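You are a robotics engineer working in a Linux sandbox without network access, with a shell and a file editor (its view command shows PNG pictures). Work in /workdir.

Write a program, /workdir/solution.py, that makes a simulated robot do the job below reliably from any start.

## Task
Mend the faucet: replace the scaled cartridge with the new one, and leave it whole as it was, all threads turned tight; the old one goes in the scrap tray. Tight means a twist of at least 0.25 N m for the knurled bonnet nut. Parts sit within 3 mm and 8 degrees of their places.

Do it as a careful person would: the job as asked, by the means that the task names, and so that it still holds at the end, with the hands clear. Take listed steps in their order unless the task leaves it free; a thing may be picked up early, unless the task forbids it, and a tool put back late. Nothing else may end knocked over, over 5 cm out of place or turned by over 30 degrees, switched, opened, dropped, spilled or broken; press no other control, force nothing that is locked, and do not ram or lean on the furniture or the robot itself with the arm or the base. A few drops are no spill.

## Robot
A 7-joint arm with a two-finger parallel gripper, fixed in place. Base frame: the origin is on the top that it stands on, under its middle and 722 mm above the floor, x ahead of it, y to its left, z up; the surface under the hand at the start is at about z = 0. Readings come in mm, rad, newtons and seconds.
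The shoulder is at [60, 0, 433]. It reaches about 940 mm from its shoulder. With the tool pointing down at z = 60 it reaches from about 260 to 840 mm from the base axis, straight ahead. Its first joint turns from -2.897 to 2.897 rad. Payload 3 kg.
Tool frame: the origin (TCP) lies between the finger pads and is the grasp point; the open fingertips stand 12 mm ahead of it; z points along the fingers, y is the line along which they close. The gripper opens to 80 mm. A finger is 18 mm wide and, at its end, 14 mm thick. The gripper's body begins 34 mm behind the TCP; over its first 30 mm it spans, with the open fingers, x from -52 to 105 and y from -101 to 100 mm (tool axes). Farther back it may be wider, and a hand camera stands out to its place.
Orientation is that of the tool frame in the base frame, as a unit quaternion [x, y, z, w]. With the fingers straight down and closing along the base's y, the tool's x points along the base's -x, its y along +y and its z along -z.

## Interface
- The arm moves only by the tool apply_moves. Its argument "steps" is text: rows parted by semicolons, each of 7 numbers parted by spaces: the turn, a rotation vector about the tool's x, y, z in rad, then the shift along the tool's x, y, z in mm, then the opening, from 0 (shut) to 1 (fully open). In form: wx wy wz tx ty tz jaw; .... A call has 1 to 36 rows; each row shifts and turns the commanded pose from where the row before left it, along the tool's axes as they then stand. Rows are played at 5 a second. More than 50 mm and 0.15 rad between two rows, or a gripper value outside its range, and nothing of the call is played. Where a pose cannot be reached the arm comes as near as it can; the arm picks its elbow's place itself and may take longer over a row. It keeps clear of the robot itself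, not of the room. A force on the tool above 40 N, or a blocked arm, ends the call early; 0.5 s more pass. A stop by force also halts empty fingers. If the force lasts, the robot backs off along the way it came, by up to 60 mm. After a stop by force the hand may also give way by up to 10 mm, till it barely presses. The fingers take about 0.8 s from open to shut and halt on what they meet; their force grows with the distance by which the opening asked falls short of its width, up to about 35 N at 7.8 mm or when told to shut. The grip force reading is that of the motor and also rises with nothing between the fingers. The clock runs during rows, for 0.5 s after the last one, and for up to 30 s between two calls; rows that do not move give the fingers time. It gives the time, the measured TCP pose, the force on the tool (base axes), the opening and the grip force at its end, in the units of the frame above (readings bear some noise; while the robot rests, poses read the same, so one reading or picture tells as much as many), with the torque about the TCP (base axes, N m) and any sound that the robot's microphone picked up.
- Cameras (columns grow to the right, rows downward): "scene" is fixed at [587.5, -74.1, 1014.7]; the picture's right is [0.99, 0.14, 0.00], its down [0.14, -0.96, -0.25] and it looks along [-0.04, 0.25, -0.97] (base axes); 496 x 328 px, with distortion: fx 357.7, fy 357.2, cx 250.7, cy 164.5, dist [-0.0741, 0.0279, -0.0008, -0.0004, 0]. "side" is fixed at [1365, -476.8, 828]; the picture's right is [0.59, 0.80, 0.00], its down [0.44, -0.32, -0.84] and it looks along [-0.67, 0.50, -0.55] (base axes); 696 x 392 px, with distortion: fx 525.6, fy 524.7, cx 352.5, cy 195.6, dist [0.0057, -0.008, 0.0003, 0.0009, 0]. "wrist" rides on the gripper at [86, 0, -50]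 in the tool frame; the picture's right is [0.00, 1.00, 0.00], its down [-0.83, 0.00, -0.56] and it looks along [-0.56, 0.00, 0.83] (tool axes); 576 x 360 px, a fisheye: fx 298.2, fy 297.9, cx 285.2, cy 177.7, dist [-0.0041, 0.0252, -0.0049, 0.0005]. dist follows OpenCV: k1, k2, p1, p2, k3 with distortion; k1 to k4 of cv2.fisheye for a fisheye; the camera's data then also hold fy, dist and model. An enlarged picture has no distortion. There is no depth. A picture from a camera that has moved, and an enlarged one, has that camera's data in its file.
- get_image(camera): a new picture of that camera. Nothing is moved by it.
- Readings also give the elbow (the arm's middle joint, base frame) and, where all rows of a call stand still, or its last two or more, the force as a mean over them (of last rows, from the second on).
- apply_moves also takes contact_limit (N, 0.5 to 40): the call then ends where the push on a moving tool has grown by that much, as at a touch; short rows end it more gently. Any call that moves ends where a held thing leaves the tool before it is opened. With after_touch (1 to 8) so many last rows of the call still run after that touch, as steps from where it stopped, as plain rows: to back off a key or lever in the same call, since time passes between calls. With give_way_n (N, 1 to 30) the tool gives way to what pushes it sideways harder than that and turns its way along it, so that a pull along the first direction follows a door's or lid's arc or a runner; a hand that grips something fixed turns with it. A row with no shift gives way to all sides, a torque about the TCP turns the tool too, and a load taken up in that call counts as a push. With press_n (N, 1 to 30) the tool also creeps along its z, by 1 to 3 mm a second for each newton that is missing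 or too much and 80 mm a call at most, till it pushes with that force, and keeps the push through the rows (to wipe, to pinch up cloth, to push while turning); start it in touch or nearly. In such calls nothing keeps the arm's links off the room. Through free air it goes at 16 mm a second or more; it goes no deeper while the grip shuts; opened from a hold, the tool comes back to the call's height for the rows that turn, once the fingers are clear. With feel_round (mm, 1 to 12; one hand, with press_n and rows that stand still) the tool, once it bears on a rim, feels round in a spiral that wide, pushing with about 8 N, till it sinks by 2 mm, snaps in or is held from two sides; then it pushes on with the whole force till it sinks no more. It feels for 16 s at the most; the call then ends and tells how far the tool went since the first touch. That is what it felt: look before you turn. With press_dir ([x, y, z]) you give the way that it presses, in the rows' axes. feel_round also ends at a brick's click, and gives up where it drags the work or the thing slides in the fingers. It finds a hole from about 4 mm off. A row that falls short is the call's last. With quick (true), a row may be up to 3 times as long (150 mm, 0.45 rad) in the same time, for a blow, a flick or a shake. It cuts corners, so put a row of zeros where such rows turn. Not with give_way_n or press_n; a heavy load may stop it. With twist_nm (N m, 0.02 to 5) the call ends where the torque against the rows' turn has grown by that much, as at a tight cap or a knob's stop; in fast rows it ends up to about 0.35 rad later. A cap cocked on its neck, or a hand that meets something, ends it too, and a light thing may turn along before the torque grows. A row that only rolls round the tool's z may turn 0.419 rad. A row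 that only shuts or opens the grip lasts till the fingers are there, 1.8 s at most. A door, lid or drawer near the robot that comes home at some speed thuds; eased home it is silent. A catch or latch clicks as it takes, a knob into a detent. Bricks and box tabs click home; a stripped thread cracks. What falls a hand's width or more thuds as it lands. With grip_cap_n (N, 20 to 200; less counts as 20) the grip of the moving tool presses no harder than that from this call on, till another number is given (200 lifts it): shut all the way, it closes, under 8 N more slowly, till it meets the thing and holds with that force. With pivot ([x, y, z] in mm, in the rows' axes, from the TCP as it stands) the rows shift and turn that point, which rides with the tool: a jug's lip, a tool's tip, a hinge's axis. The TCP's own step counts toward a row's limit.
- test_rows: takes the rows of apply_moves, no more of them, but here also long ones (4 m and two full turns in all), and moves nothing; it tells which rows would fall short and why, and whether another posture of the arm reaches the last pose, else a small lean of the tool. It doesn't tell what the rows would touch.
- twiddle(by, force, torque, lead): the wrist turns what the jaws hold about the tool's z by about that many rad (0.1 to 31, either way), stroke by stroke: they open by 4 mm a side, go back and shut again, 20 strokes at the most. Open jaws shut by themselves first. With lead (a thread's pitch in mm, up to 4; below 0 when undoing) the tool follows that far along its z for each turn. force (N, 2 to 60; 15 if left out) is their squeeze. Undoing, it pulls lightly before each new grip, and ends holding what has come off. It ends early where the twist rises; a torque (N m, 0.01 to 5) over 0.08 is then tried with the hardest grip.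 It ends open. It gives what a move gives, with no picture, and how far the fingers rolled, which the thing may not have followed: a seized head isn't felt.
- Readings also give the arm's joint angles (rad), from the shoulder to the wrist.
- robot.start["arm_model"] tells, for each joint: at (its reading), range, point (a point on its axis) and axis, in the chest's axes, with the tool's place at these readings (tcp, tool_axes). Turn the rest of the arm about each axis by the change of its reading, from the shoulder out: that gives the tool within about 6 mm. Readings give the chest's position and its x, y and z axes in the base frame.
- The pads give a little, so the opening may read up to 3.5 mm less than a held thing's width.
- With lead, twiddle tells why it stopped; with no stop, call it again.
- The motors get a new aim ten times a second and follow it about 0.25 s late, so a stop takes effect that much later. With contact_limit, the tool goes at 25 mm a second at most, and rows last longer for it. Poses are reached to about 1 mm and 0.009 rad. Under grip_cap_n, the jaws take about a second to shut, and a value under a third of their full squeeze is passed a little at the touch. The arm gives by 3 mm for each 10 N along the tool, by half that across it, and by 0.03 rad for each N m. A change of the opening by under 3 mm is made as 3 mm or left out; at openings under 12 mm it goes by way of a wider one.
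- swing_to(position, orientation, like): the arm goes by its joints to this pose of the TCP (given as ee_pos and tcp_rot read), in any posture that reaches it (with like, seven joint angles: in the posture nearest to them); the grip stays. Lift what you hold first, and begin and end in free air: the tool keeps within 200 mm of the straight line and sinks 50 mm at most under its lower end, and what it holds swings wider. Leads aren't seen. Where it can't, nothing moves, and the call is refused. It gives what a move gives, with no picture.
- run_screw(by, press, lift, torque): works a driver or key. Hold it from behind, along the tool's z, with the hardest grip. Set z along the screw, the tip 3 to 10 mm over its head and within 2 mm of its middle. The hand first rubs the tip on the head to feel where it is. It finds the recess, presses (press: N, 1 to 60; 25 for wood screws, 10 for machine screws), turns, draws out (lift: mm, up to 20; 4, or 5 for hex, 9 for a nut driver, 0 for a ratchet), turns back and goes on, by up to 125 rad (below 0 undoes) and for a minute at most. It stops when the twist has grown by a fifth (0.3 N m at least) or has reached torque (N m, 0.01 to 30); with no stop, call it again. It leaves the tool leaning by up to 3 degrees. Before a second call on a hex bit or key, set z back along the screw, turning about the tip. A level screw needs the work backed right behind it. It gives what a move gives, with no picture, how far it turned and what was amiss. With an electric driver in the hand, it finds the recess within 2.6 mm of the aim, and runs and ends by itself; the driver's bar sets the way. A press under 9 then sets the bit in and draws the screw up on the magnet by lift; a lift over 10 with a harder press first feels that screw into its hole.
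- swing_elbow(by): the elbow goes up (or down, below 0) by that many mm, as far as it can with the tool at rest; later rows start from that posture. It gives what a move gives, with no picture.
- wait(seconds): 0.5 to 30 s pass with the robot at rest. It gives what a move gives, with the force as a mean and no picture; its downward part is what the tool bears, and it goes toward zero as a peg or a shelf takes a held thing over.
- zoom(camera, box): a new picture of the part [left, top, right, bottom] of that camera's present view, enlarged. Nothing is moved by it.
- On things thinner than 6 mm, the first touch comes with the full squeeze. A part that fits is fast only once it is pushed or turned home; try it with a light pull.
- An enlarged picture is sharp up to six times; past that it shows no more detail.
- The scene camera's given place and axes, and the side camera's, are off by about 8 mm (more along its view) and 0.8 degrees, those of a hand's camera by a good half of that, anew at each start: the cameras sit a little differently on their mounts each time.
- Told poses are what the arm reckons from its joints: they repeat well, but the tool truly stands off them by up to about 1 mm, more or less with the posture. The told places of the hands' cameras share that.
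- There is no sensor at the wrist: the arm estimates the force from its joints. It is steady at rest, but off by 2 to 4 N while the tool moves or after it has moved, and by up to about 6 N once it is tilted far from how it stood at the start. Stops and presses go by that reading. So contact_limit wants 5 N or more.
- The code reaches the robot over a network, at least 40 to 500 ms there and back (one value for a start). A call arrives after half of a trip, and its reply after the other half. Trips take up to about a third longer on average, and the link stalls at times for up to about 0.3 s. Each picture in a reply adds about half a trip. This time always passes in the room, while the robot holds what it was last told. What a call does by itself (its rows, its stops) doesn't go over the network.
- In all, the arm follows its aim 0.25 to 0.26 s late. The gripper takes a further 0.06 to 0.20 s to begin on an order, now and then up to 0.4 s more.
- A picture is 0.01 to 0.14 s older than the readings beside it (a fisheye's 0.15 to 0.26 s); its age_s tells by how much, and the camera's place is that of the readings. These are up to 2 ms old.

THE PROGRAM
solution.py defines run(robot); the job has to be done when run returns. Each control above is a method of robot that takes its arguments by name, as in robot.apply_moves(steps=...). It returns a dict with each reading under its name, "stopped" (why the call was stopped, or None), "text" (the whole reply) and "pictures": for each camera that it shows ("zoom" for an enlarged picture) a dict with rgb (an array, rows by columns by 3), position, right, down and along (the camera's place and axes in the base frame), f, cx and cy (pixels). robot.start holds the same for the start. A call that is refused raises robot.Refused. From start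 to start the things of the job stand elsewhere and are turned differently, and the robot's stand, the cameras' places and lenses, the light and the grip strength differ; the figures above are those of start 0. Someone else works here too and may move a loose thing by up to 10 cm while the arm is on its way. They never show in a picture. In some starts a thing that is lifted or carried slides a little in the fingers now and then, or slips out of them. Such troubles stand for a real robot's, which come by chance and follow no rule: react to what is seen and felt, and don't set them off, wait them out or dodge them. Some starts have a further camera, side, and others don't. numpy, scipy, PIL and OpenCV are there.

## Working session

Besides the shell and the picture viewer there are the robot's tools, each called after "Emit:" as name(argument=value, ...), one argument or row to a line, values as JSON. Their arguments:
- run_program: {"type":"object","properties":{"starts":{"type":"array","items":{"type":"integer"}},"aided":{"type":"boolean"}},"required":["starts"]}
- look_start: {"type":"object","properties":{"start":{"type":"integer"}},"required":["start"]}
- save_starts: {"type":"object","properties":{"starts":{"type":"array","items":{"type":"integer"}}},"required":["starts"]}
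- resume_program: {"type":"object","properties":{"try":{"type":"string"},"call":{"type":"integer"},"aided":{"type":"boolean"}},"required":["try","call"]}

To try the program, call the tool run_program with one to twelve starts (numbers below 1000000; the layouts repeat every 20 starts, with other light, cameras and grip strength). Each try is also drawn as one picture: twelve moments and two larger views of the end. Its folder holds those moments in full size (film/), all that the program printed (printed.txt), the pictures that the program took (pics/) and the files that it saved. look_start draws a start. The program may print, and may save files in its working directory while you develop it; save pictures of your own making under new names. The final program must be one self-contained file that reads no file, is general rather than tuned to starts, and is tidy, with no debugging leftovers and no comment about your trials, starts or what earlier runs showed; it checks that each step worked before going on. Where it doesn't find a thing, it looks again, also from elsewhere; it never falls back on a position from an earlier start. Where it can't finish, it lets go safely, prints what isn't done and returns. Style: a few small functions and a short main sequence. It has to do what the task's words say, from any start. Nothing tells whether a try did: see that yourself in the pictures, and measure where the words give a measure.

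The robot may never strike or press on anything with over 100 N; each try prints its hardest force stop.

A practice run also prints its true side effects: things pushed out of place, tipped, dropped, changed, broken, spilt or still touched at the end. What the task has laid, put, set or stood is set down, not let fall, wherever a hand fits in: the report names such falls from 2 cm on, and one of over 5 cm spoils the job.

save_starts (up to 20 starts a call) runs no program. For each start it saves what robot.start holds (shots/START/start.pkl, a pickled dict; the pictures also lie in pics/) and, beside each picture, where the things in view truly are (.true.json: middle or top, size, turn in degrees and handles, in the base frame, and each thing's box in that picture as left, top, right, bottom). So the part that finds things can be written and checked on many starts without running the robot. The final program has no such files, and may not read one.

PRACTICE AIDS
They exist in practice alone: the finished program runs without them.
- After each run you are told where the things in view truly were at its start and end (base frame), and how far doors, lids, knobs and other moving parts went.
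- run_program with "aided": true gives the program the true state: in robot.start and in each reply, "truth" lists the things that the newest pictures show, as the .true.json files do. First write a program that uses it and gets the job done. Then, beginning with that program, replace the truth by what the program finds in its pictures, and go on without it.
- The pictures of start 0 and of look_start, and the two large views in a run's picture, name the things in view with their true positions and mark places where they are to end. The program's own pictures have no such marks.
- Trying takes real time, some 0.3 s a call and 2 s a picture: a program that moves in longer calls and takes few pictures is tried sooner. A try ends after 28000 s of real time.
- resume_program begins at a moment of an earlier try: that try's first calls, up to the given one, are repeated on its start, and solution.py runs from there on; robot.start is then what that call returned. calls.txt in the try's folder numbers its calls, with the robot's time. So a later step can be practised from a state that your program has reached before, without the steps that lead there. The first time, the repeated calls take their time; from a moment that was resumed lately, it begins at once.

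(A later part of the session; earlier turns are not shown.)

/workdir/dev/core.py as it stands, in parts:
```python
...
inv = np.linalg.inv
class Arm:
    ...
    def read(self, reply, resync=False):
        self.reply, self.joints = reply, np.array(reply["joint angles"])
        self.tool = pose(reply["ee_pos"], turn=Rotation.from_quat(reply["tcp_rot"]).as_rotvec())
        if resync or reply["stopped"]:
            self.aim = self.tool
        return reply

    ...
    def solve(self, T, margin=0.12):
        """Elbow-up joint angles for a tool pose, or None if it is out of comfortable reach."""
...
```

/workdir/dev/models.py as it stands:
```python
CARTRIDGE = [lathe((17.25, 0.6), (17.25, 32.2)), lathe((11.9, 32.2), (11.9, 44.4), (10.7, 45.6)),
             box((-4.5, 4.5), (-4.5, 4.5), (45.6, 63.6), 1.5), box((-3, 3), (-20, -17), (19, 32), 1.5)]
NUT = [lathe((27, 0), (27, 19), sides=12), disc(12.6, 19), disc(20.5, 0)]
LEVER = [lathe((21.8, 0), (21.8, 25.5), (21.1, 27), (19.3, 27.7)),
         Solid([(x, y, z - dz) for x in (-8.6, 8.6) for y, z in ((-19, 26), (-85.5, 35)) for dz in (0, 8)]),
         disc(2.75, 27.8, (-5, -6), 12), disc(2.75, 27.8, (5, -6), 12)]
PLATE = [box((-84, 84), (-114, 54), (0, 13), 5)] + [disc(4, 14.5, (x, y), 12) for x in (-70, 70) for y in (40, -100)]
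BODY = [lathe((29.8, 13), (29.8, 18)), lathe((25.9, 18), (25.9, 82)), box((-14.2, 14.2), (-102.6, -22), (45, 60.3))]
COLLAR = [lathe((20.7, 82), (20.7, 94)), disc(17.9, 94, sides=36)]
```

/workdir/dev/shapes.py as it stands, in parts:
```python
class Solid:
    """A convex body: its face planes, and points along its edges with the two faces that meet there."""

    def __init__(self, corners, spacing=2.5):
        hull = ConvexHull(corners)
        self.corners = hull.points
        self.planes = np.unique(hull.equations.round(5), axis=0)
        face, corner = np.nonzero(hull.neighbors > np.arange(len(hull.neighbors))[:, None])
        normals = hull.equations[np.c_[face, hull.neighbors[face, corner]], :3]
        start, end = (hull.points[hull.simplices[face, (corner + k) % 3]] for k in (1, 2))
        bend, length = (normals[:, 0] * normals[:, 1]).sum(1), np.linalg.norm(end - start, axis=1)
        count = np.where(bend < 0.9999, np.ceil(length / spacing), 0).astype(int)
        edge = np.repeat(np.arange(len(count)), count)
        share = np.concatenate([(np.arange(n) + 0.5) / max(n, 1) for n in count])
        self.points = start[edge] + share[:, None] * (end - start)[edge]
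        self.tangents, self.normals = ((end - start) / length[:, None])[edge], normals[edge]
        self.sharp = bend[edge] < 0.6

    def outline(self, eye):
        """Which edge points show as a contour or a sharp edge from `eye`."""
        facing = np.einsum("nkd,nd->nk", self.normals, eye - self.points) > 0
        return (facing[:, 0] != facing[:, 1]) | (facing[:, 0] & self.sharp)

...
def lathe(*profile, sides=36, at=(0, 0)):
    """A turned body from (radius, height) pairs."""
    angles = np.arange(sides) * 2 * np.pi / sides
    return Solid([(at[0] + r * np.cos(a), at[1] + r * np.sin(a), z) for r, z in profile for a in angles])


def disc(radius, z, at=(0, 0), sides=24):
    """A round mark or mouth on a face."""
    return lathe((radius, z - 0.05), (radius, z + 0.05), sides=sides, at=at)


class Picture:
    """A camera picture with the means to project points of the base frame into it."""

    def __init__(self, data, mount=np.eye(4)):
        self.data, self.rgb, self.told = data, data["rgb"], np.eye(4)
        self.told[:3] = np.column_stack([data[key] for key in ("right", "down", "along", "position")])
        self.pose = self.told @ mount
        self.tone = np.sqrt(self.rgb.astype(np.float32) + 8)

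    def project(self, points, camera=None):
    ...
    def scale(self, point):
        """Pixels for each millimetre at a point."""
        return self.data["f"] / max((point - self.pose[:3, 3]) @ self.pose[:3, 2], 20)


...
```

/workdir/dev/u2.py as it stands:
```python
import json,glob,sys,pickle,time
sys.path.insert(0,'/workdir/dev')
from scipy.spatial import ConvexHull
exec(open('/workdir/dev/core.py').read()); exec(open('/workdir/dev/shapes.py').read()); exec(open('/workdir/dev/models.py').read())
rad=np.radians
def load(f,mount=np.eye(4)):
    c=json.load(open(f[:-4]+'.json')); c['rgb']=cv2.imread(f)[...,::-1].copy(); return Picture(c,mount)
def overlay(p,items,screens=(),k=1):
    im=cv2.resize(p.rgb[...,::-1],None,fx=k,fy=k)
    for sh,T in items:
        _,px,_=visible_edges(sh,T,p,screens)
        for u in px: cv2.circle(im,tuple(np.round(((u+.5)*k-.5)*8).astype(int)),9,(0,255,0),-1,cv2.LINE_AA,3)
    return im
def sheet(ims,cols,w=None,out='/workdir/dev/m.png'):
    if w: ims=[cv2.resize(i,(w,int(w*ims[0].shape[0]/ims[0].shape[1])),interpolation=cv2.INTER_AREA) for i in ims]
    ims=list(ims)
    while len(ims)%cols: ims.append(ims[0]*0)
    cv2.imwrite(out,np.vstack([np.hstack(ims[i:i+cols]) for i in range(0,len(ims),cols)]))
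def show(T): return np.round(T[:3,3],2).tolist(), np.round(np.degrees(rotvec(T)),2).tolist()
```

View /workdir/dev/m.png

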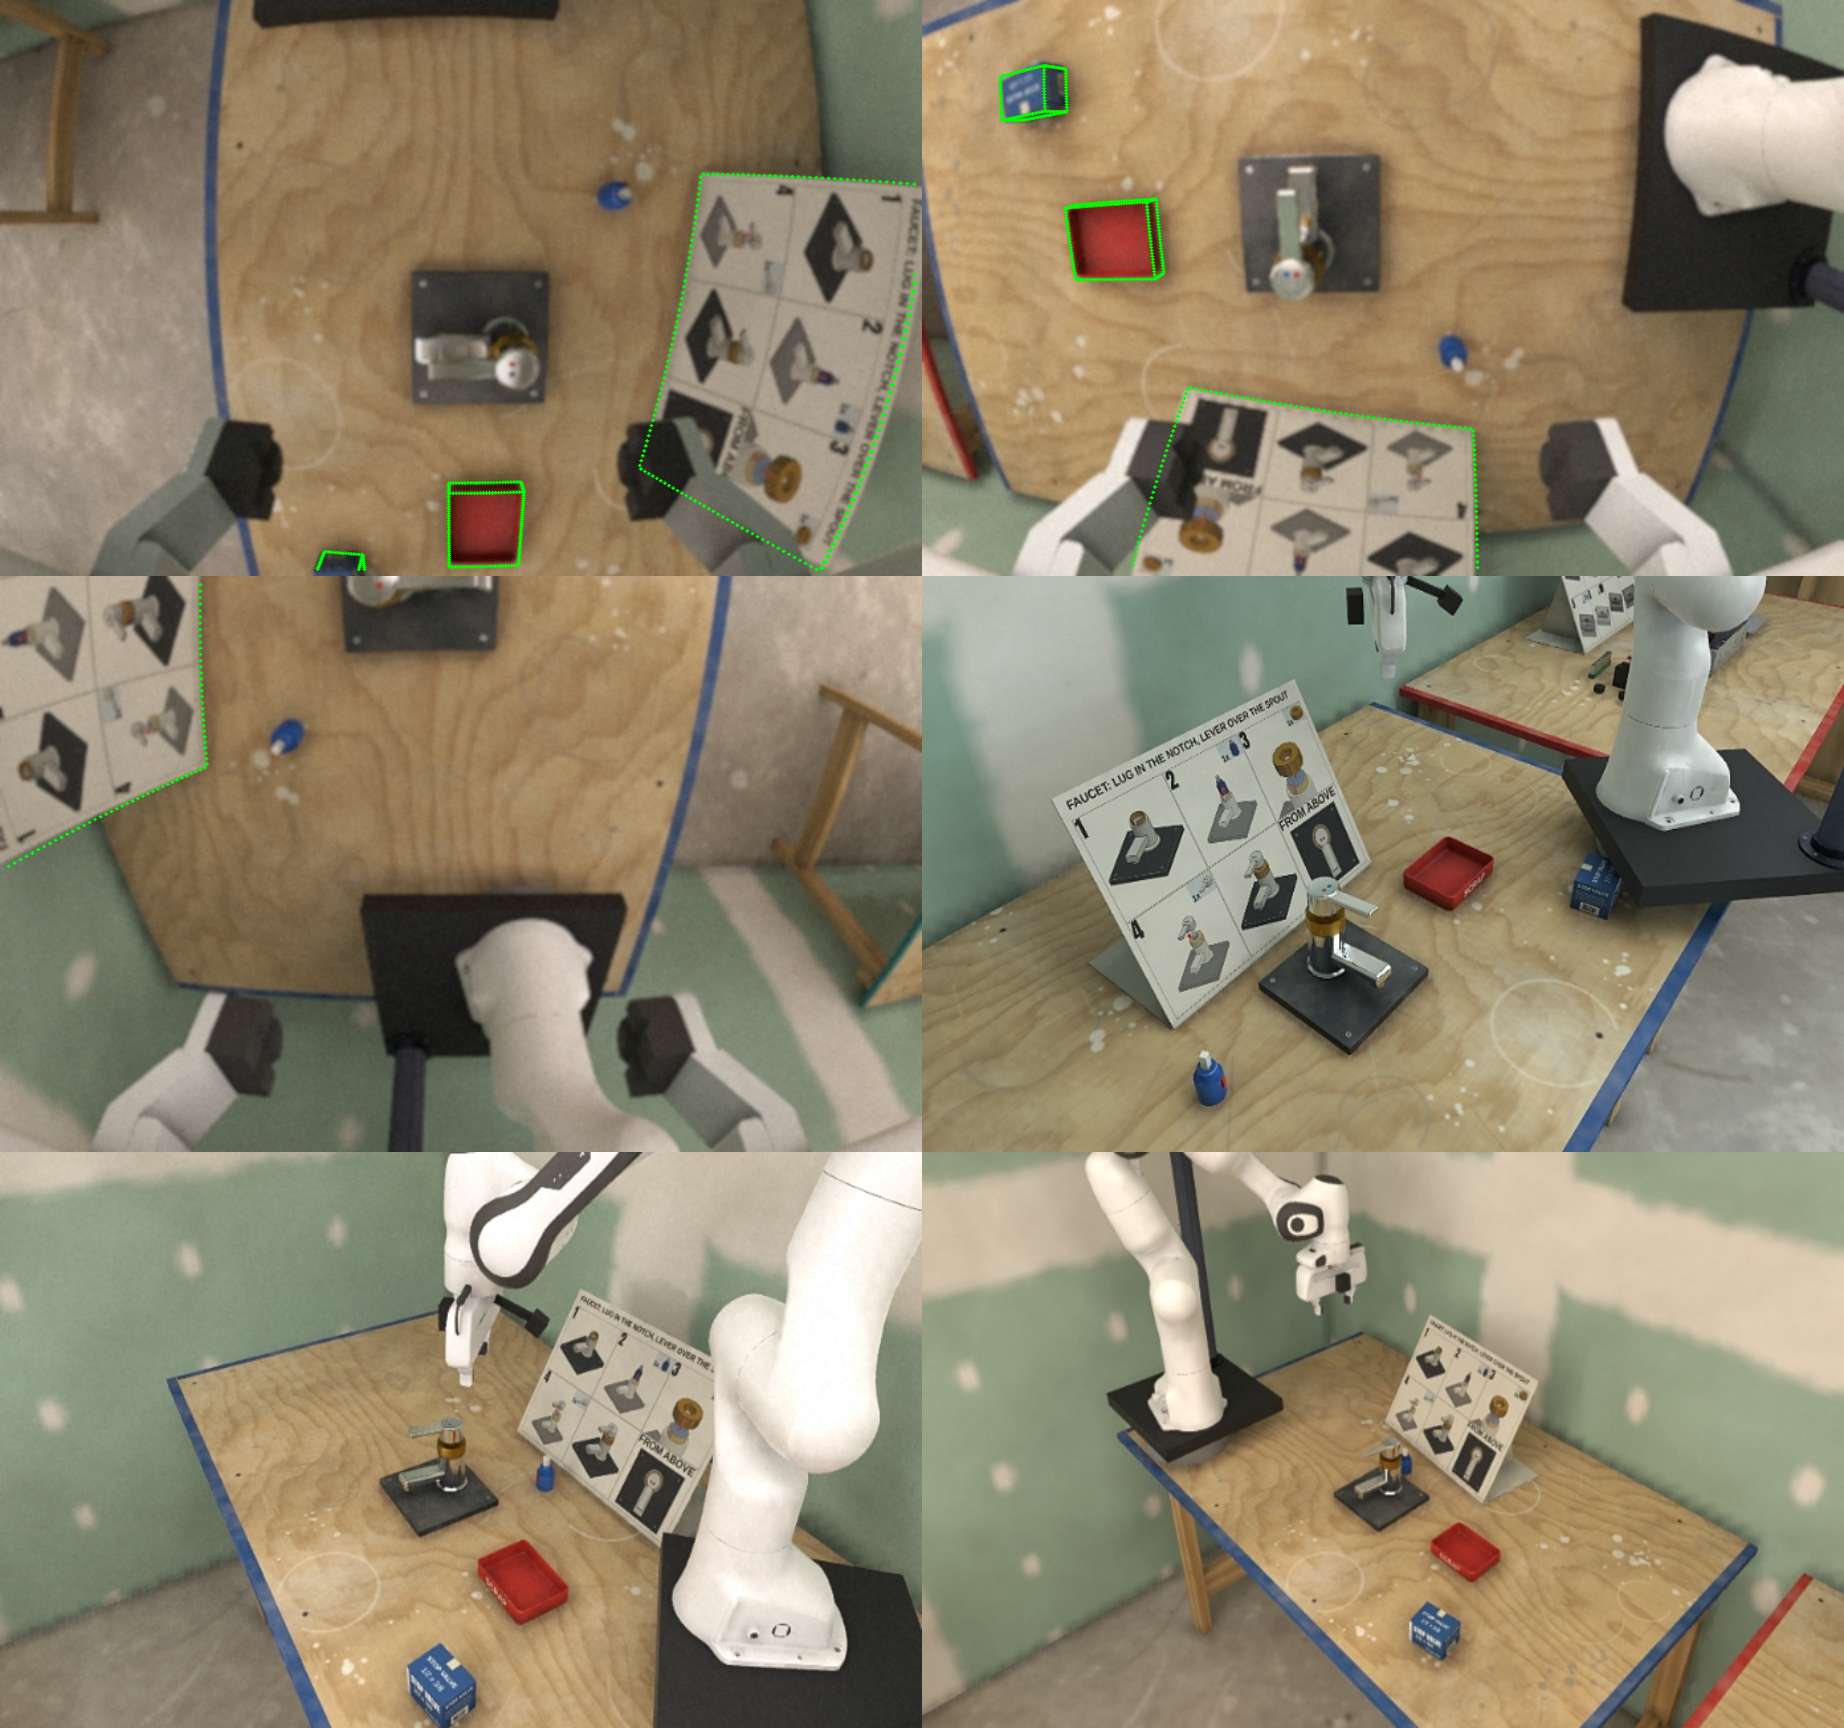

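```bash
cd /workdir; mkdir -p dev/src dev/old; cp dev/shapes.py dev/models.py dev/core.py dev/u2.py dev/dims.py dev/old/
cat > dev/src/1_geometry.py <<'EOF'
"""Replaces the cartridge of a mixer faucet.

Lengths are in mm; poses are 4x4 matrices in the base frame. The faucet and its parts have their own z
along their axis, with the spout, the handle and the lug toward their own -y. Everything is found by
laying its shape on the edges and colours of a picture, and the same shapes keep the hand clear.
"""
from functools import lru_cache
from itertools import product

import cv2
import numpy as np
from numpy.linalg import inv, norm
from scipy.optimize import least_squares
from scipy.spatial import ConvexHull
from scipy.spatial.transform import Rotation

UP = np.array([0.0, 0.0, 1.0])
TWELFTHS = np.arange(12) * np.pi / 6


class Trouble(Exception):
    """The job cannot go on."""


class Mishap(Trouble):
    """Something went wrong that another go at the step may put right."""


# ---------------------------------------------------------------- poses

def pose(place=(0, 0, 0), yaw=0.0, turn=(0, 0, 0)):
    """The rotation vector `turn`, then `yaw` about z, then the shift."""
    c, s, T = np.cos(yaw), np.sin(yaw), np.eye(4)
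    T[:3, :3] = np.array([[c, -s, 0], [s, c, 0], [0, 0, 1]]) @ cv2.Rodrigues(np.array(turn, float))[0]
    T[:3, 3] = place
    return T


def hand_pose(place, heading, lean=0.0):
    """Fingers down, the camera's side toward `heading`; `lean` tips the fingers that way too."""
    return pose(place, heading, (np.pi, 0, 0)) @ pose(turn=(0, lean, 0))


def raised(T, dz):
    return pose(dz * UP) @ T


def nudged(T, x):
    return T @ pose(x[:3], turn=x[3:])


def carry(T, points):
    return np.asarray(points) @ T[:3, :3].T + T[:3, 3]


def rotvec(T):
    return Rotation.from_matrix(T[:3, :3]).as_rotvec()


def heading_of(T):
    return np.arctan2(T[1, 1], T[0, 1]) + np.pi / 2


def yaw_of(T):
    return np.arctan2(T[1, 0] - T[0, 1], T[0, 0] + T[1, 1])


def tilt_of(T):
    return np.arccos(np.clip(T[2, 2], -1, 1))


def wrap(angle):
    return (angle + np.pi) % (2 * np.pi) - np.pi


def grid(centre, radius, step):
    """Points on the bench within `radius` of a centre."""
    x, y = np.mgrid[-radius:radius + 1:step, -radius:radius + 1:step].reshape(2, -1)
    return np.c_[x + centre[0], y + centre[1], 0 * x][np.hypot(x, y) <= radius].astype(float)


EOF
cat > dev/src/2_shapes.py <<'EOF'
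# ---------------------------------------------------------------- shapes

WOOD, BROWN, BRASS, RED, BLUE, GREY, ANY = range(7)
# log(red / green) and log(green / blue) of each colour, less those of the bench
HUES = np.array([(0, 0), (0.13, 0.04), (0.12, 0.65), (0.6, -0.15), (-0.38, -0.6), (-0.14, -0.24)], np.float32)


class Solid:
    """A convex body: its face planes, and points along its edges with the two faces that meet there."""

    def __init__(self, corners, colour=ANY, spacing=2.5):
        hull = ConvexHull(corners)
        self.corners, self.middle = hull.points, hull.points.mean(0)
        self.planes = np.unique(hull.equations.round(5), axis=0)
        face, corner = np.nonzero(hull.neighbors > np.arange(len(hull.neighbors))[:, None])
        normals = hull.equations[np.c_[face, hull.neighbors[face, corner]], :3]
        start, end = (hull.points[hull.simplices[face, (corner + k) % 3]] for k in (1, 2))
        bend, length = (normals[:, 0] * normals[:, 1]).sum(1), norm(end - start, axis=1)
        count = np.where(bend < 0.9999, np.round(length / spacing + 0.4), 0).astype(int)
        edge = np.repeat(np.arange(len(count)), count)
        share = np.concatenate([(np.arange(n) + 0.5) / max(n, 1) for n in count])
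        self.points = start[edge] + share[:, None] * (end - start)[edge]
        self.tangents, self.normals = ((end - start) / length[:, None])[edge], normals[edge]
        self.sharp, self.colours = bend[edge] < 0.6, np.full(len(edge), colour)
        self.inner = self.points + 0.25 * (self.middle - self.points)

    def hides(self, points, eye):
        here, there = (p @ self.planes[:, :3].T + self.planes[:, 3] + 0.02 for p in (points, eye))
        crossing = here / np.where(here == there, 1e-9, here - there)
        enter = np.where(here > there, crossing, 0).max(1)
        return np.maximum(enter, 0) < np.where(here > there, 1, np.where(here > 0, 0, crossing)).min(1)


class Shape:
    """Solids that make one rigid thing; the first is its bulk."""

    def __init__(self, *solids):
        self.solids, self.middle = solids, solids[0].middle
        for key in ("corners", "points", "tangents", "normals", "sharp", "colours", "inner"):
            setattr(self, key, np.concatenate([getattr(solid, key) for solid in solids]))
        self.radius = norm(self.corners - self.middle, axis=1).max()
        cloud = np.r_[self.corners, self.points]
        self.cloud = cloud[np.unique(cloud // 6, axis=0, return_index=True)[1]]

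    def outline(self, eye):
        """Indices of the edge points that show as a contour or a sharp edge from `eye`."""
        facing = np.einsum("nkd,nd->nk", self.normals, eye - self.points) > 0
        drawn = np.flatnonzero((facing[:, 0] != facing[:, 1]) | (facing[:, 0] & self.sharp))
        return drawn[~self.hides(self.points[drawn], eye)]

    def hides(self, points, eye):
        return np.any([solid.hides(points, eye) for solid in self.solids], axis=0)

    def gap(self, points):
        """How far each point is outside the shape, at least."""
        return np.min([(points @ s.planes[:, :3].T + s.planes[:, 3]).max(-1) for s in self.solids], axis=0)


def box(x, y, z, *look):
    return Solid(list(product(x, y, z)), *look)


def lathe(profile, *look, sides=36, at=(0, 0)):
    """A turned body from (radius, height) pairs."""
    angles = (np.arange(sides) + 0.5) * 2 * np.pi / sides
    return Solid([(at[0] + r * np.cos(a), at[1] + r * np.sin(a), z) for r, z in profile for a in angles], *look)


def disc(radius, z, at=(0, 0), colour=ANY):
    """A round mark or mouth on a face."""
    return lathe([(radius, z - 0.05), (radius, z + 0.05)], colour, sides=12 if radius < 5 else 32, at=at)


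def clearance(one, here, other, there):
    """The gap between two shapes at their poses, at least."""
    T = inv(there) @ here
    rough = other.gap(carry(T, one.middle)) - one.radius
    return rough if rough > 30 else min(other.gap(carry(T, one.cloud)).min(), one.gap(carry(inv(T), other.cloud)).min())


def cartridge(colour):
    return Shape(lathe([(17.25, 0.3), (17.25, 32.2)], colour), lathe([(11.9, 32.2), (11.9, 44.4), (10.7, 45.6)], colour),
                 box((-4.5, 4.5), (-4.5, 4.5), (45.6, 63.6), GREY, 1.5), box((-3, 3), (-20, -17), (19, 32), RED, 1.5))


@lru_cache
def fingers(opening):
    return Shape(*[Solid([(x * half, side * (opening / 2 + y), z) for x in (-1, 1) for half, thick, z
                          in ((9, 14, 12), (9, 16, -8), (10.5, 27, -33)) for y in (0, thick)], ANY, 4) for side in (-1, 1)])


NUT = Shape(lathe([(27, 0), (27, 19)], BRASS, sides=12), disc(12.6, 19), disc(20.9, 0))
LEVER = Shape(lathe([(21.8, 0), (21.8, 25.5), (21.1, 27), (19.3, 27.7)]),
              Solid([(x, y, z - dz) for x in (-8.6, 8.6) for y, z in ((-19, 26), (-85.5, 35)) for dz in (0, 8)], GREY),
              disc(2.75, 27.8, (-5, -6), RED), disc(2.75, 27.8, (5, -6), BLUE))
FAUCET = Shape(box((-84, 84), (-114, 54), (0, 13), GREY, 5), lathe([(29.8, 13), (29.8, 18)]),
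               lathe([(25.9, 18), (25.9, 82)]), box((-14.2, 14.2), (-102.6, -22), (45, 60.3)),
               lathe([(20.7, 82), (20.7, 94)], BRASS), disc(17.9, 94),
               *[disc(4, 14.5, at) for at in product((-70, 70), (-100, 40))])
TRAY = Shape(box((-62, 62), (-47, 47), (0, 4), RED, 5), *[box((-62, 62), y, (0, 28), RED, 5) for y in ((-49, -44), (44, 49))],
             *[box(x, (-47, 47), (0, 28), RED, 5) for x in ((-64, -59), (59, 64))])
LEAFLET = Shape(Solid([(x, y, z) for x in (-210, 210) for y, z in ((-96, 0), (40, 265), (96, 0))], GREY, 10))
CARTON = Shape(box((-40, 40), (-30, 30), (0, 50), BLUE, 5))
STAND = Shape(box((-150, 150), (-145, 190), (0, 100), ANY, 10))
HAND = Shape(box((-28, 28), (-101, 101), (-100, -34), ANY, 6), box((60, 105), (-17, 17), (-80, -36), ANY, 6),
             box((-52, 70), (-18, 18), (-100, -55), ANY, 6), lathe([(58, -100), (58, -260)], ANY, 12, sides=12))


EOF
cat > dev/src/3_vision.py <<'EOF'
# ---------------------------------------------------------------- pictures

def hues(rgb):
    log = np.log(cv2.GaussianBlur(rgb.astype(np.float32), (0, 0), 0.8) + 6)
    return log[..., :2] - log[..., 1:]


def bench_hue(rgb):
    """The hue of the wood in this camera's colours."""
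    hue = hues(rgb).reshape(-1, 2)
    middle = np.array([0.16, 0.32])
    for width in (0.14, 0.08, 0.06):
        middle = np.median(np.vstack([hue[norm(hue - middle, axis=1) < width], middle]), axis=0)
    return middle


def sample(image, pixels):
    """The image at the nearest pixels."""
    u, v = (np.clip(pixels[..., k] + 0.5, 0, image.shape[1 - k] - 1).astype(int) for k in (0, 1))
    return image[v, u]


class Picture:
    """A camera picture with the means to project points of the base frame into it."""

    def __init__(self, data, bench, mount=np.eye(4)):
        self.data, self.told = data, np.eye(4)
        self.told[:3] = np.column_stack([data[key] for key in ("right", "down", "along", "position")])
        self.pose = self.told @ mount
        self.tone = np.sqrt(data["rgb"].astype(np.float32) + 8)
        self.colours = norm((hues(data["rgb"]) - bench)[..., None, :] - HUES, axis=-1).argmin(-1)

    def project(self, points, camera=None):
        d, camera = self.data, self.pose if camera is None else camera
        local = (points - camera[:3, 3]) @ camera[:3, :3]
        flat = local[..., :2] / np.maximum(local[..., 2:], 1e-3)
        if "model" in d:
            r = np.hypot(flat[..., :1], flat[..., 1:]) + 1e-9
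            if d["model"] == "fisheye":
                flat = flat * np.arctan(r) * np.polyval([*d["dist"][::-1], 1], np.arctan(r) ** 2) / r
            else:
                flat = flat * np.polyval([d["dist"][1], d["dist"][0], 1], np.minimum(r, 1.1) ** 2)
        return flat * (d["f"], d.get("fy", d["f"])) + (d["cx"], d["cy"])

    def shows(self, pixels, margin=3):
        return ((pixels >= margin) & (pixels < np.array(self.tone.shape[1::-1]) - margin)).all(-1)

    def scale(self, point):
        """Pixels for each millimetre at a point."""
        return self.data["f"] / norm(point - self.pose[:3, 3])

    def hidden(self, points, screens):
        hidden = ~self.shows(self.project(points))
        for shape, T in screens:
            hidden[~hidden] = shape.hides(carry(inv(T), points[~hidden]), carry(inv(T), self.pose[:3, 3]))
        return hidden

    def outline(self, shape, T, screens=()):
        """A shape's outline: indices of its points in sight, their pixels, the normals there, the share in sight."""
        drawn = shape.outline(carry(inv(T), self.pose[:3, 3]))
        seen = drawn if screens is None else drawn[~self.hidden(carry(T, shape.points[drawn]), screens)]
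        pixels = self.project(carry(T, shape.points[seen]))
        along = self.project(carry(T, shape.points[seen] + 0.1 * shape.tangents[seen])) - pixels
        normals = along[:, ::-1] * (1, -1) / (norm(along, axis=1, keepdims=True) + 1e-9)
        return seen, pixels, normals, len(seen) / max(len(drawn), 1)

    def coloured(self, shape, T, seen, shifts=0):
        """The share of the outline that has the shape's own colours just inside it."""
        seen = seen[shape.colours[seen] != ANY]
        right = sample(self.colours, self.project(carry(T, shape.inner[seen]) + shifts)) == shape.colours[seen]
        return (right.sum(-1) + 0.5) / (len(seen) + 1)

    def nearest_edges(self, pixels, normals, reach):
        """How far along each normal (px) there is an edge within `reach`, and how clear it is (0 to 1)."""
        step = max(reach / 8, 0.5)
        across, along = np.arange(-10, 11) * step, np.arange(-2, 3) * max(step, 1.2)
        spots = (pixels[:, None, None] + across[:, None, None] * normals[:, None, None]
                 + along[:, None] * (normals[:, ::-1] * (1, -1))[:, None, None])
        tone = cv2.remap(self.tone, spots.reshape(len(pixels), -1, 2).astype(np.float32), None, cv2.INTER_LINEAR,
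                         borderMode=cv2.BORDER_REPLICATE).reshape(*spots.shape[:3], 3).mean(2)
        jump = norm(tone[:, 2:] - tone[:, :-2], axis=2) / min(step, 1.5)
        before, here, after = jump[:, :-2], jump[:, 1:-1], jump[:, 2:]
        clear = np.where((here >= before) & (here >= after), here ** 2 / (here ** 2 + 0.6 ** 2), 0)
        best = np.arange(len(pixels)), np.argmax(clear * np.exp(-(across[2:-2] / (8 * step)) ** 2), axis=1)
        shift = 0.5 * (after - before)[best] / np.maximum((2 * here - before - after)[best], 1e-6)
        return across[2:-2][best[1]] + step * np.clip(shift, -0.5, 0.5), clear[best]

    def edge_maps(self, zoom):
        """For eight directions of its normal, how clear an edge lies by each pixel of the picture shrunk by `zoom`."""
        tone = cv2.GaussianBlur(cv2.resize(self.tone, None, fx=zoom, fy=zoom, interpolation=cv2.INTER_AREA), (0, 0), 0.6)
        slope = cv2.Sobel(tone, -1, 1, 0) / 4 + 1j * cv2.Sobel(tone, -1, 0, 1) / 4
        twice = (slope ** 2).sum(2)
        clear = np.abs(twice) / (np.abs(twice) + 1.0)
        maps = [clear * np.cos(np.angle(twice) / 2 - k * np.pi / 8) ** 12 for k in range(8)]
        return np.dstack([cv2.blur(cv2.dilate(m.astype(np.float32), np.ones((3, 3))), (2, 2)) for m in maps])


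def fit(shape, start, pictures, spread, reach=4.0, fine=0.6, screens=lambda picture: ()):
    """The pose within about `spread` of `start` (in its own axes) that lays a shape on the pictures' edges,
    and how well the pictures bear it out (0 to 1)."""
    x, steps, prior = np.zeros(6), np.array([0.1] * 3 + [0.002] * 3), 1 / np.square(spread)
    fine = max(fine, 0.8 / max(picture.scale(start[:3, 3]) for picture in pictures))
    for reach in [*np.geomspace(max(reach, 2 * fine), 1.3 * fine, 5), 1.3 * fine]:
        T, slopes, misses, clears, looks = nudged(start, x), [], [], [], []
        for picture in pictures:
            seen, pixels, normals, share = picture.outline(shape, T, screens(picture))
            if len(seen) < 15:
                return start, 0.0
            scale = picture.scale(T[:3, 3])
            miss, clear = picture.nearest_edges(pixels, normals, reach * scale)
            moved = np.array([picture.project(carry(nudged(start, x + d), shape.points[seen])) for d in np.diag(steps)])
            slopes.append(((moved - pixels) * normals).sum(2).T / steps / scale)
            misses.append(miss / scale)
            clears.append(clear)
            looks.append(min(1, share / 0.5) * min(1, 0.1 + picture.coloured(shape, T, seen) / 0.7))
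        J, miss, clear, change = np.concatenate(slopes), np.concatenate(misses), np.concatenate(clears), np.zeros(6)
        for _ in range(5):
            w = clear / (1 + ((miss - J @ change) / (0.35 * reach)) ** 2) ** 2 / (0.5 + reach / 2) ** 2
            change = np.linalg.solve((J.T * w) @ J + np.diag(prior), (J.T * w) @ miss - prior * x)
        x = x + change
    borne = [look * np.mean(clear * np.exp(-((miss - J @ change) / fine) ** 2))
             for look, clear, miss, J in zip(looks, clears, misses, slopes)]
    return nudged(start, x), (np.mean(borne) + min(borne)) / 2


def search(shape, attitudes, places, picture, step, count=8):
    """The poses, from attitudes set on places, whose outlines the picture shows best."""
    middles, found = places + shape.middle[2] * UP, []
    pixels, colour = picture.project(middles), shape.colours[shape.colours != ANY][0]
    size = int(shape.radius * np.median([picture.scale(m) for m in middles[::50]]) / 2) + 1
    likely = sample(cv2.blur(np.float32(picture.colours == colour), (size, size)), pixels) > 0.2
    places = places[likely & picture.shows(pixels, -size)]
    tiles = np.unique(places // 250, axis=0, return_inverse=True)[1].ravel()
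    for tile in (places[tiles == k] for k in np.unique(tiles)):
        centre = tile.mean(0)
        zoom = min(1, 2 / step / picture.scale(centre))
        maps, shifts = picture.edge_maps(zoom), (tile - centre)[:, None]
        for T in (pose(centre) @ attitude for attitude in attitudes):
            seen, _, normals, _ = picture.outline(shape, T, None)
            few = slice(None, None, len(seen) // 60 + 1)
            looks = picture.coloured(shape, T, seen[::len(seen) // 25 + 1], shifts)
            near = np.flatnonzero(looks > 0.7 * looks.max())
            pixels = picture.project(carry(T, shape.points[seen[few]]) + shifts[near])
            ways = np.round(np.arctan2(normals[few, 1], normals[few, 0]) * 8 / np.pi).astype(int) % 8
            u, v = (np.clip((pixels[..., k] + 0.5) * zoom, 0, maps.shape[1 - k] - 1).astype(int) for k in (0, 1))
            score = (maps[v, u, ways] * picture.shows(pixels)).mean(1) * np.minimum(1, 0.3 + looks[near])
            found.append((score.max(), pose(shifts[near[score.argmax()], 0]) @ T))
    best = []
    for _, T in sorted(found, key=lambda entry: -entry[0]):
        if len(best) < count and all(norm(carry(T, shape.cloud) - carry(B, shape.cloud), axis=1).max() > 4 * step for B in best):
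            best.append(T)
    return best


EOF
cat > dev/u.py <<'EOF'
import json,glob,sys,pickle,time,os
for _f in sorted(glob.glob('/workdir/dev/src/*.py')): exec(compile(open(_f).read(),_f,'exec'))
rad=np.radians
def raw(f):
    c=json.load(open(f[:-4]+'.json')); c['rgb']=cv2.imread(f)[...,::-1].copy(); return c
def load(f,mount=np.eye(4),bench=None):
    c=raw(f); return Picture(c,bench_hue(c['rgb']) if bench is None else bench,mount)
def overlay(p,items,screens=(),k=1):
    im=cv2.resize(p.data['rgb'][...,::-1],None,fx=k,fy=k)
    for n,(sh,T) in enumerate(items):
        px=p.outline(sh,T,screens)[1]
        for u in px: cv2.circle(im,tuple(np.round(((u+.5)*k-.5)*8).astype(int)),8,[(0,255,0),(255,0,255),(255,255,0)][n%3],-1,cv2.LINE_AA,3)
    return im
def sheet(ims,cols,w=None,out='/workdir/dev/m.png'):
    if w:
        h=max(int(w*i.shape[0]/i.shape[1]) for i in ims); o=[]
        for i in ims:
            j=cv2.resize(i,(w,int(w*i.shape[0]/i.shape[1])),interpolation=cv2.INTER_AREA); c=np.zeros((h,w,3),np.uint8); c[:len(j)]=j; o.append(c)
        ims=o
    ims=list(ims)
    while len(ims)%cols: ims.append(ims[0]*0)
    cv2.imwrite(out,np.vstack([np.hstack(ims[i:i+cols]) for i in range(0,len(ims),cols)]))
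def show(T): return np.round(T[:3,3],1).tolist(), round(np.degrees(yaw_of(T)),1), round(np.degrees(tilt_of(T)),1)
def shot(s):
    st=pickle.load(open(f'/workdir/shots/{s}/start.pkl','rb')); T={}
    for f in glob.glob(f'/workdir/shots/{s}/pics/*.true.json'):
        for t in json.load(open(f))['things']: T[t['name']]=t
    return st,T
EOF
cat > dev/t.py <<'EOF'
exec(open('/workdir/dev/u.py').read())
def attitudes(shape,rests,n):
    out=[]
    for r in rests:
        for y in np.arange(n)*2*np.pi/n:
            T=pose(yaw=y,turn=r); T[:3,3]=-(carry(T,shape.middle)*[1,1,0]+carry(T,shape.corners)[:,2].min()*UP); out.append(T)
    return out
for s in range(20):
    st,T=shot(s); n=T['knurled bonnet nut']; F=pose([*n['centre'][:2],0],rad(n['yaw'])); out=[]
    p=Picture(st['pictures']['scene'],bench_hue(st['pictures']['scene']['rgb']))
    for name,sh,step,ny,fine,tr in (('F',FAUCET,7,60,.6,F[:3,3]),('T',TRAY,6,40,2,carry(F,[270,-20,0])),('L',LEAFLET,15,60,3,np.array(T.get('faucet leaflet',{'centre':[0,0,0]})['centre'])),('B',CARTON,6,30,2,carry(F,[380,-230,0])),('C',cartridge(BLUE),4,4,.6,np.array(T.get('new cartridge',{'centre':[0,0,0]})['centre']))):
        t=time.time(); pl=grid((60,0),900,step) if name=='F' else grid(F[:3,3],520,step)
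        c=search(sh,attitudes(sh,[(0,0,0)],ny),pl,p,step,5)
        r=sorted([fit(sh,X,[p],[10,10,10,.01,.01,.1],1.5*step,fine) for X in c],key=lambda e:-e[1])
        ok=[q for X,q in r if norm((X[:3,3]-tr)[:2])<35]; bad=[q for X,q in r if norm((X[:3,3]-tr)[:2])>=35]
        out.append(f'{name} {max(ok,default=0):.2f}/{max(bad,default=0):.2f} {time.time()-t:.1f}s'+(f' y{np.degrees(wrap(yaw_of(r[0][0])-yaw_of(F))):4.0f}' if name=='F' else ''))
    print('%2d'%s,' | '.join(out),flush=True)
EOF
time python3 dev/t.py
```

```text
 0 F 0.60/0.35 10.3s y   1 | T 0.49/0.00 0.4s | L 0.81/0.48 0.9s | B 0.81/0.00 0.7s | C 0.68/0.65 0.9s
 1 F 0.60/0.25 6.8s y   1 | T 0.53/0.00 0.5s | L 0.85/0.44 0.8s | B 0.73/0.00 0.9s | C 0.78/0.53 0.7s
 2 F 0.45/0.41 10.3s y   4 | T 0.52/0.00 0.5s | L 0.67/0.66 1.0s | B 0.93/0.00 0.7s | C 0.73/0.63 0.6s
 3 F 0.45/0.37 8.6s y  -1 | T 0.49/0.00 0.3s | L 0.87/0.00 1.0s | B 0.59/0.89 0.6s | C 0.68/0.44 0.8s
 4 F 0.54/0.31 7.8s y   0 | T 0.61/0.00 0.3s | L 0.00/0.95 0.9s | B 0.69/0.00 0.7s | C 0.64/0.41 0.7s
 5 F 0.00/0.60 10.2s y   0 | T 0.27/0.59 0.6s | L 0.00/0.67 1.0s | B 0.00/0.14 0.5s | C 0.00/0.56 0.5s
 6 F 0.59/0.44 15.2s y   0 | T 0.57/0.48 0.3s | L 0.53/0.43 1.3s | B 0.84/0.00 0.7s | C 0.00/0.67 0.7s
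 7 F 0.57/0.32 11.2s y   0 | T 0.52/0.00 0.4s | L 0.63/0.38 1.1s | B 0.95/0.00 0.8s | C 0.63/0.52 0.8s
 8 F 0.59/0.43 9.8s y   1 | T 0.46/0.00 0.3s | L 0.56/0.41 1.0s | B 0.74/0.00 0.4s | C 0.60/0.51 0.7s
 9 F 0.60/0.00 8.7s y  -0 | T 0.54/0.00 0.4s | L 0.90/0.51 0.9s | B 0.67/0.00 0.7s | C 0.63/0.39 0.7s
10 F 0.60/0.37 9.5s y   0 | T 0.70/0.49 0.6s | L 0.82/0.43 0.8s | B 0.70/0.00 0.6s | C 0.69/0.46 0.8s
11 F 0.60/0.39 10.0s y   0 | T 0.63/0.00 0.5s | L 0.00/0.93 1.0s | B 0.00/0.25 0.7s | C 0.74/0.26 0.7s
12 F 0.59/0.38 9.1s y   1 | T 0.44/0.34 0.4s | L 0.48/0.67 0.9s | B 0.00/0.14 0.7s | C 0.63/0.32 0.7s
13 F 0.70/0.57 9.9s y  -0 | T 0.13/0.07 0.5s | L 0.58/0.46 1.1s | B 0.85/0.00 0.6s | C 0.66/0.46 0.6s
14 F 0.66/0.41 11.5s y  -0 | T 0.52/0.00 0.6s | L 0.87/0.52 0.9s | B 0.88/0.00 0.7s | C 0.69/0.64 0.7s
15 F 0.75/0.39 10.5s y   0 | T 0.66/0.00 0.5s | L 0.67/0.45 1.0s | B 0.80/0.00 1.0s | C 0.72/0.60 1.0s
16 F 0.58/0.32 7.1s y  -0 | T 0.58/0.00 0.3s | L 0.00/0.94 0.9s | B 0.87/0.00 0.8s | C 0.64/0.41 0.8s
17 F 0.63/0.58 15.1s y   1 | T 0.55/0.00 0.5s | L 0.00/0.81 1.1s | B 0.51/0.00 0.5s | C 0.73/0.43 0.6s
18 F 0.48/0.36 5.2s y   1 | T 0.58/0.00 0.4s | L 0.64/0.41 0.6s | B 0.69/0.00 0.5s | C 0.68/0.55 0.6s
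19 F 0.64/0.32 9.2s y   0 | T 0.68/0.00 0.2s | L 0.85/0.46 1.0s | B 0.76/0.00 0.6s | C 0.69/0.38 0.7s
real	4m13.407s
user	4m12.298s
sys	0m0.755s
```

```bash
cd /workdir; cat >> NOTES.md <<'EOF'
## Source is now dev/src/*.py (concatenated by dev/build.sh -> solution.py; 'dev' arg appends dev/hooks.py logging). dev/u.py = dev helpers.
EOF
cat > dev/src/4_arm.py <<'EOF'
# ---------------------------------------------------------------- the arm

STILL = [0.0] * 6


def between(start, goal, step, roll=None):
    """Poses along the straight line, no more than a row apart; `roll` is the turn about the vertical."""
    roll = wrap(heading_of(goal) - heading_of(start)) if roll is None else roll
    rest, shift = rotvec(inv(pose(yaw=roll) @ start) @ goal), (goal - start)[:3, 3]
    count = int(max(norm(shift) / step, (abs(roll) + norm(rest)) / 0.14)) + 1
    return [pose(start[:3, 3] + s * shift, s * roll, rotvec(start)) @ pose(turn=s * rest)
            for s in np.linspace(0, 1, count + 1)]


class Arm:
    """Moves the tool to absolute poses and keeps the newest readings."""

    def __init__(self, robot):
        self.robot, self.opening = robot, 80.0
        self.model = {key: np.array(value, float) for key, value in robot.start["arm_model"].items()}
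        self.chest = np.array(robot.start["chest position"])
        self.shoulder = self.chest + self.model["point"][0]
        self.read(robot.start)
        self.aim = self.tool

    def read(self, reply):
        self.reply, self.joints = reply, np.array(reply["joint angles"])
        self.tool = pose(reply["ee_pos"], turn=Rotation.from_quat(reply["tcp_rot"]).as_rotvec())

    def azimuth(self, T):
        return np.arctan2(*(T[:2, 3] - self.shoulder[:2])[::-1])

    def winding(self, T):
        """About how far the last joint is from the middle of its range at a tool pose."""
        return wrap(self.azimuth(T) + np.pi - heading_of(T) - self.model["range"][6].mean())

    def solve(self, T, margin=0.15):
        """Elbow-up joint angles for a tool pose, or None if it is out of comfortable reach."""
        m, (low, high) = self.model, self.model["range"].T
        q = np.array([self.azimuth(T), 0.5, 0, 2.0, 0, 0.6, m["range"][6].mean() + self.winding(T)])
        ease = np.array([1, 1, 0.4, 1, 1, 1, 1])
        for _ in range(20):
            turns = Rotation.from_rotvec(m["axis"] * (q - m["at"])[:, None]).as_matrix()
            R, t, axes, points = np.eye(3), self.chest, [], []
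            for turn, axis, point in zip(turns, m["axis"], m["point"]):
                axes.append(R @ axis)
                points.append(R @ point + t)
                R, t = R @ turn, t + R @ (point - turn @ point)
            tcp = R @ m["tcp"] + t
            error = np.r_[(T[:3, 3] - tcp) / 300, rotvec(T[:3, :3] @ m["tool_axes"] @ R.T)]
            if np.abs(error).max() < 0.003:
                return q
            J = np.c_[np.cross(axes, tcp - points) / 300, axes].T * ease
            step = ease * (J.T @ np.linalg.solve(J @ J.T + 0.002 * np.eye(6), error))
            q = np.clip(q + step / max(1, np.abs(step).max() / 0.5), low + margin, high - margin)
        return None

    def forearm(self, T):
        """Points in the wrist and the forearm at a tool pose, as low as they may lie."""
        wrist = carry(T, (0, 0, -207))
        inward = np.cross(T[:3, 2], np.cross(self.shoulder - wrist, T[:3, 2]))
        wrist = wrist + 88 * inward / norm(inward)
        return np.linspace(wrist, self.shoulder + 150 * UP, 9)[:4]

    def way(self, goal, step):
        """Poses from the aim to a goal, rolling the way round that the last joint allows."""
        roll, q = wrap(heading_of(goal) - heading_of(self.aim)), self.solve(goal)
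        if q is not None:
            needed = wrap(self.azimuth(goal) - self.azimuth(self.aim)) - (q[6] - self.joints[6])
            roll = needed + wrap(roll - needed)
        return between(self.aim, goal, step, roll)

    def follow(self, way, still=0, **options):
        """Plays the rows that lead along a way; returns why they were stopped, if they were."""
        rows = [[*rotvec(d), *d[:3, 3]] for d in (inv(a) @ b for a, b in zip(way, way[1:]))] + [STILL] * still
        self.aim = way[-1]
        for first in range(0, len(rows), 36):
            steps = ";".join(" ".join(f"{v:.5f}" for v in (*row, self.opening / 80)) for row in rows[first:first + 36])
            self.read(self.robot.apply_moves(steps=steps, **options))
            if self.reply["stopped"]:
                self.aim = self.tool
                return self.reply["stopped"]
        return None

    def settle(self):
        """Takes out what the servo left of the way to the aim."""
        for _ in range(2):
            error = inv(self.tool) @ self.aim
            if norm(error[:3, 3]) > 0.4 or norm(rotvec(error)) > 0.006:
                self.follow(between(self.tool, self.aim, 35), still=1)

    def grip(self, opening):
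        self.opening = opening
        self.follow([self.aim], still=2)
        return self.reply["width"]


EOF
cat > dev/src/5_shop.py <<'EOF'
# ---------------------------------------------------------------- the bench and the things on it

MARGIN = 15                                 # kept from everything on the way
HOVER = 40                                  # above a grip, where the hand takes its last look
SIGHT = np.array([-0.44, 0.0, 0.9])         # the camera's best line of sight, past the fingers (tool axes)
SURE = 0.4                                  # a fit that is borne out this well is believed
UPRIGHT, UPSIDE_DOWN, ON_SIDE = (0, 0, 0), (0, np.pi, 0), (0, np.pi / 2, 0)


def grounded(shape, T, place):
    """A shape turned as by T, its middle over a place and its lowest point on it."""
    return pose(place - carry(T, shape.middle) * (1, 1, 0) - carry(T, shape.corners)[:, 2].min() * UP) @ T


class Thing:
    """A shape, how it may rest and be gripped (height on its axis, width), and where it was last seen."""

    def __init__(self, name, shape, step, rests=(UPRIGHT,), grips=(), slack=0.0, fine=0.6):
        self.name, self.shape, self.step, self.grips, self.slack, self.fine = name, shape, step, grips, slack, fine
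        yaws = np.linspace(0, 2 * np.pi, int(2.5 * shape.radius / step) + 6, endpoint=False)
        self.attitudes = [grounded(shape, pose(yaw=yaw, turn=rest), np.zeros(3)) for rest in rests for yaw in yaws]
        self.pose, self.known = np.eye(4), False

    def at(self, T):
        self.pose, self.known = T, True

    def middle(self):
        return carry(self.pose, self.shape.middle)


class Shop:
    """Knows what stands where, looks for things, and moves the hand between them."""

    def __init__(self, robot):
        self.robot, self.arm = robot, Arm(robot)
        self.bench = {camera: bench_hue(data["rgb"]) for camera, data in robot.start["pictures"].items()}
        self.wrist = Picture(robot.start["pictures"]["wrist"], self.bench["wrist"])
        self.lens, self.mount = inv(self.arm.tool) @ self.wrist.told, np.eye(4)
        self.faucet, self.stand = Thing("faucet", FAUCET, 9), Thing("robot's stand", STAND, 99, slack=10)
        self.leaflet = Thing("leaflet", LEAFLET, 15, slack=12, fine=3)
        self.carton = Thing("carton", CARTON, 6, slack=8, fine=2)
        self.tray = Thing("scrap tray", TRAY, 6, slack=1, fine=1.5)
        self.lever = Thing("lever", LEVER, 3.5, (UPRIGHT, UPSIDE_DOWN, ON_SIDE, (0, -np.pi / 2, 0)), [(9, 44)])
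        self.nut = Thing("bonnet nut", NUT, 3, (UPRIGHT, UPSIDE_DOWN, ON_SIDE), [(9.5, 52)])
        self.old, self.new = (Thing(name, cartridge(colour), 3, (UPRIGHT, ON_SIDE), [(40, 23.5), (18, 34.5)])
                              for name, colour in (("scaled cartridge", BROWN), ("new cartridge", BLUE)))
        self.things = [self.stand, self.leaflet, self.carton, self.tray, self.faucet, self.lever, self.nut, self.old, self.new]
        self.stand.at(np.eye(4))
        self.overviews, self.held, self.hold, self.width = [], None, np.eye(4), 0.0

    def others(self, *but):
        return [thing for thing in self.things if thing.known and thing not in (*but, self.held)]

    # moving

    def room(self, T, opening, *but, loaded=False):
        """The least gap between the hand at T (and what it holds) and the bench or the known things."""
        bodies = [(HAND, T), (fingers(opening), T)] + [(self.held.shape, T @ inv(self.hold)) for _ in range(loaded)]
        gaps = [carry(at, shape.corners)[:, 2].min() for shape, at in bodies]
        for thing in self.others(*but) if min(gaps) > 0 else ():
            gaps.append(thing.shape.gap(carry(inv(thing.pose), self.arm.forearm(T))).min() - 70)
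            gaps += [clearance(*body, thing.shape, thing.pose) - thing.slack for body in bodies]
        return min(gaps)

    def follow(self, way, **options):
        """Follows a way and checks the grip after it; returns why it was stopped, if it was."""
        stopped = self.arm.follow(way, **options)
        if self.held and (abs(self.arm.reply["width"] - self.width) > 4 or "left the tool" in (stopped or "")):
            raise Mishap(f"the {self.held.name} slipped in the fingers")
        return stopped

    def move(self, goal, step=20, **options):
        return self.follow(between(self.arm.aim, goal, step), **options)

    def travel(self, goal):
        """Goes to a pose by the lowest way that keeps clear."""
        way, loaded = self.arm.way(goal, 25), bool(self.held)
        opening = self.width if loaded else self.arm.opening
        needed = np.array([next((z for z in np.arange(T[2, 3], 450, 8)
                                 if self.room(raised(T, z - T[2, 3]), opening, loaded=loaded) > MARGIN), T[2, 3]) for T in way])
        lifted = np.where(needed > [T[2, 3] for T in way], needed, 0)
        needed = np.max([needed, np.r_[0, lifted[:-1]], np.r_[lifted[1:], 0]], axis=0)
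        heights = np.minimum(np.maximum.accumulate(needed), np.maximum.accumulate(needed[::-1])[::-1])
        stops = [way[0]] + [raised(T, z - T[2, 3]) for T, z in zip(way, heights)] + [goal]
        steps = [T for a, b in zip(stops, stops[1:]) if not np.allclose(a, b) for T in between(a, b, 30)[1:]]
        if self.follow([way[0]] + steps, still=1):
            raise Mishap("the arm was stopped on its way")

    # looking

    def snap(self, point=None, size=0):
        """A picture from the hand: its whole view, or what lies within `size` of a point, enlarged."""
        if point is None:
            data = self.robot.get_image(camera="wrist")["pictures"]["wrist"]
        else:
            camera, extent = self.arm.tool @ self.lens @ self.mount, np.array(self.wrist.tone.shape[1::-1])
            half = np.clip(self.wrist.data["f"] * size / norm(point - camera[:3, 3]), extent[0] / 12, extent[1] / 2)
            middle = np.clip(self.wrist.project(point, camera), half, extent - half)
            window = np.r_[middle - half, middle + half].astype(int).tolist()
            data = self.robot.zoom(camera="wrist", box=window)["pictures"]["zoom"]
        picture = Picture(data, self.bench["wrist"], self.mount)
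        picture.screens = [(fingers(round(self.arm.reply["width"])), self.arm.tool)]
        if self.held:
            picture.screens.append((self.held.shape, self.arm.tool @ inv(self.hold)))
        return picture

    def look(self, point, distance, turn=0.0, size=None, lean=0.0, at=None):
        """Takes a picture of a point from a distance, with the hand turned by about `turn` from where it is."""
        self.arm.opening, heading, views = 80.0, heading_of(self.arm.aim), []
        for swing, tip, back in product(wrap(TWELFTHS), (0, -0.2, 0.2, -0.45, 0.45), (0, 40, 90, 160)):
            T = hand_pose(np.zeros(3), heading + swing, lean + tip)
            T[:3, 3] = point - T[:3, :3] @ (self.lens[:3, 3] + (distance + back) * SIGHT)
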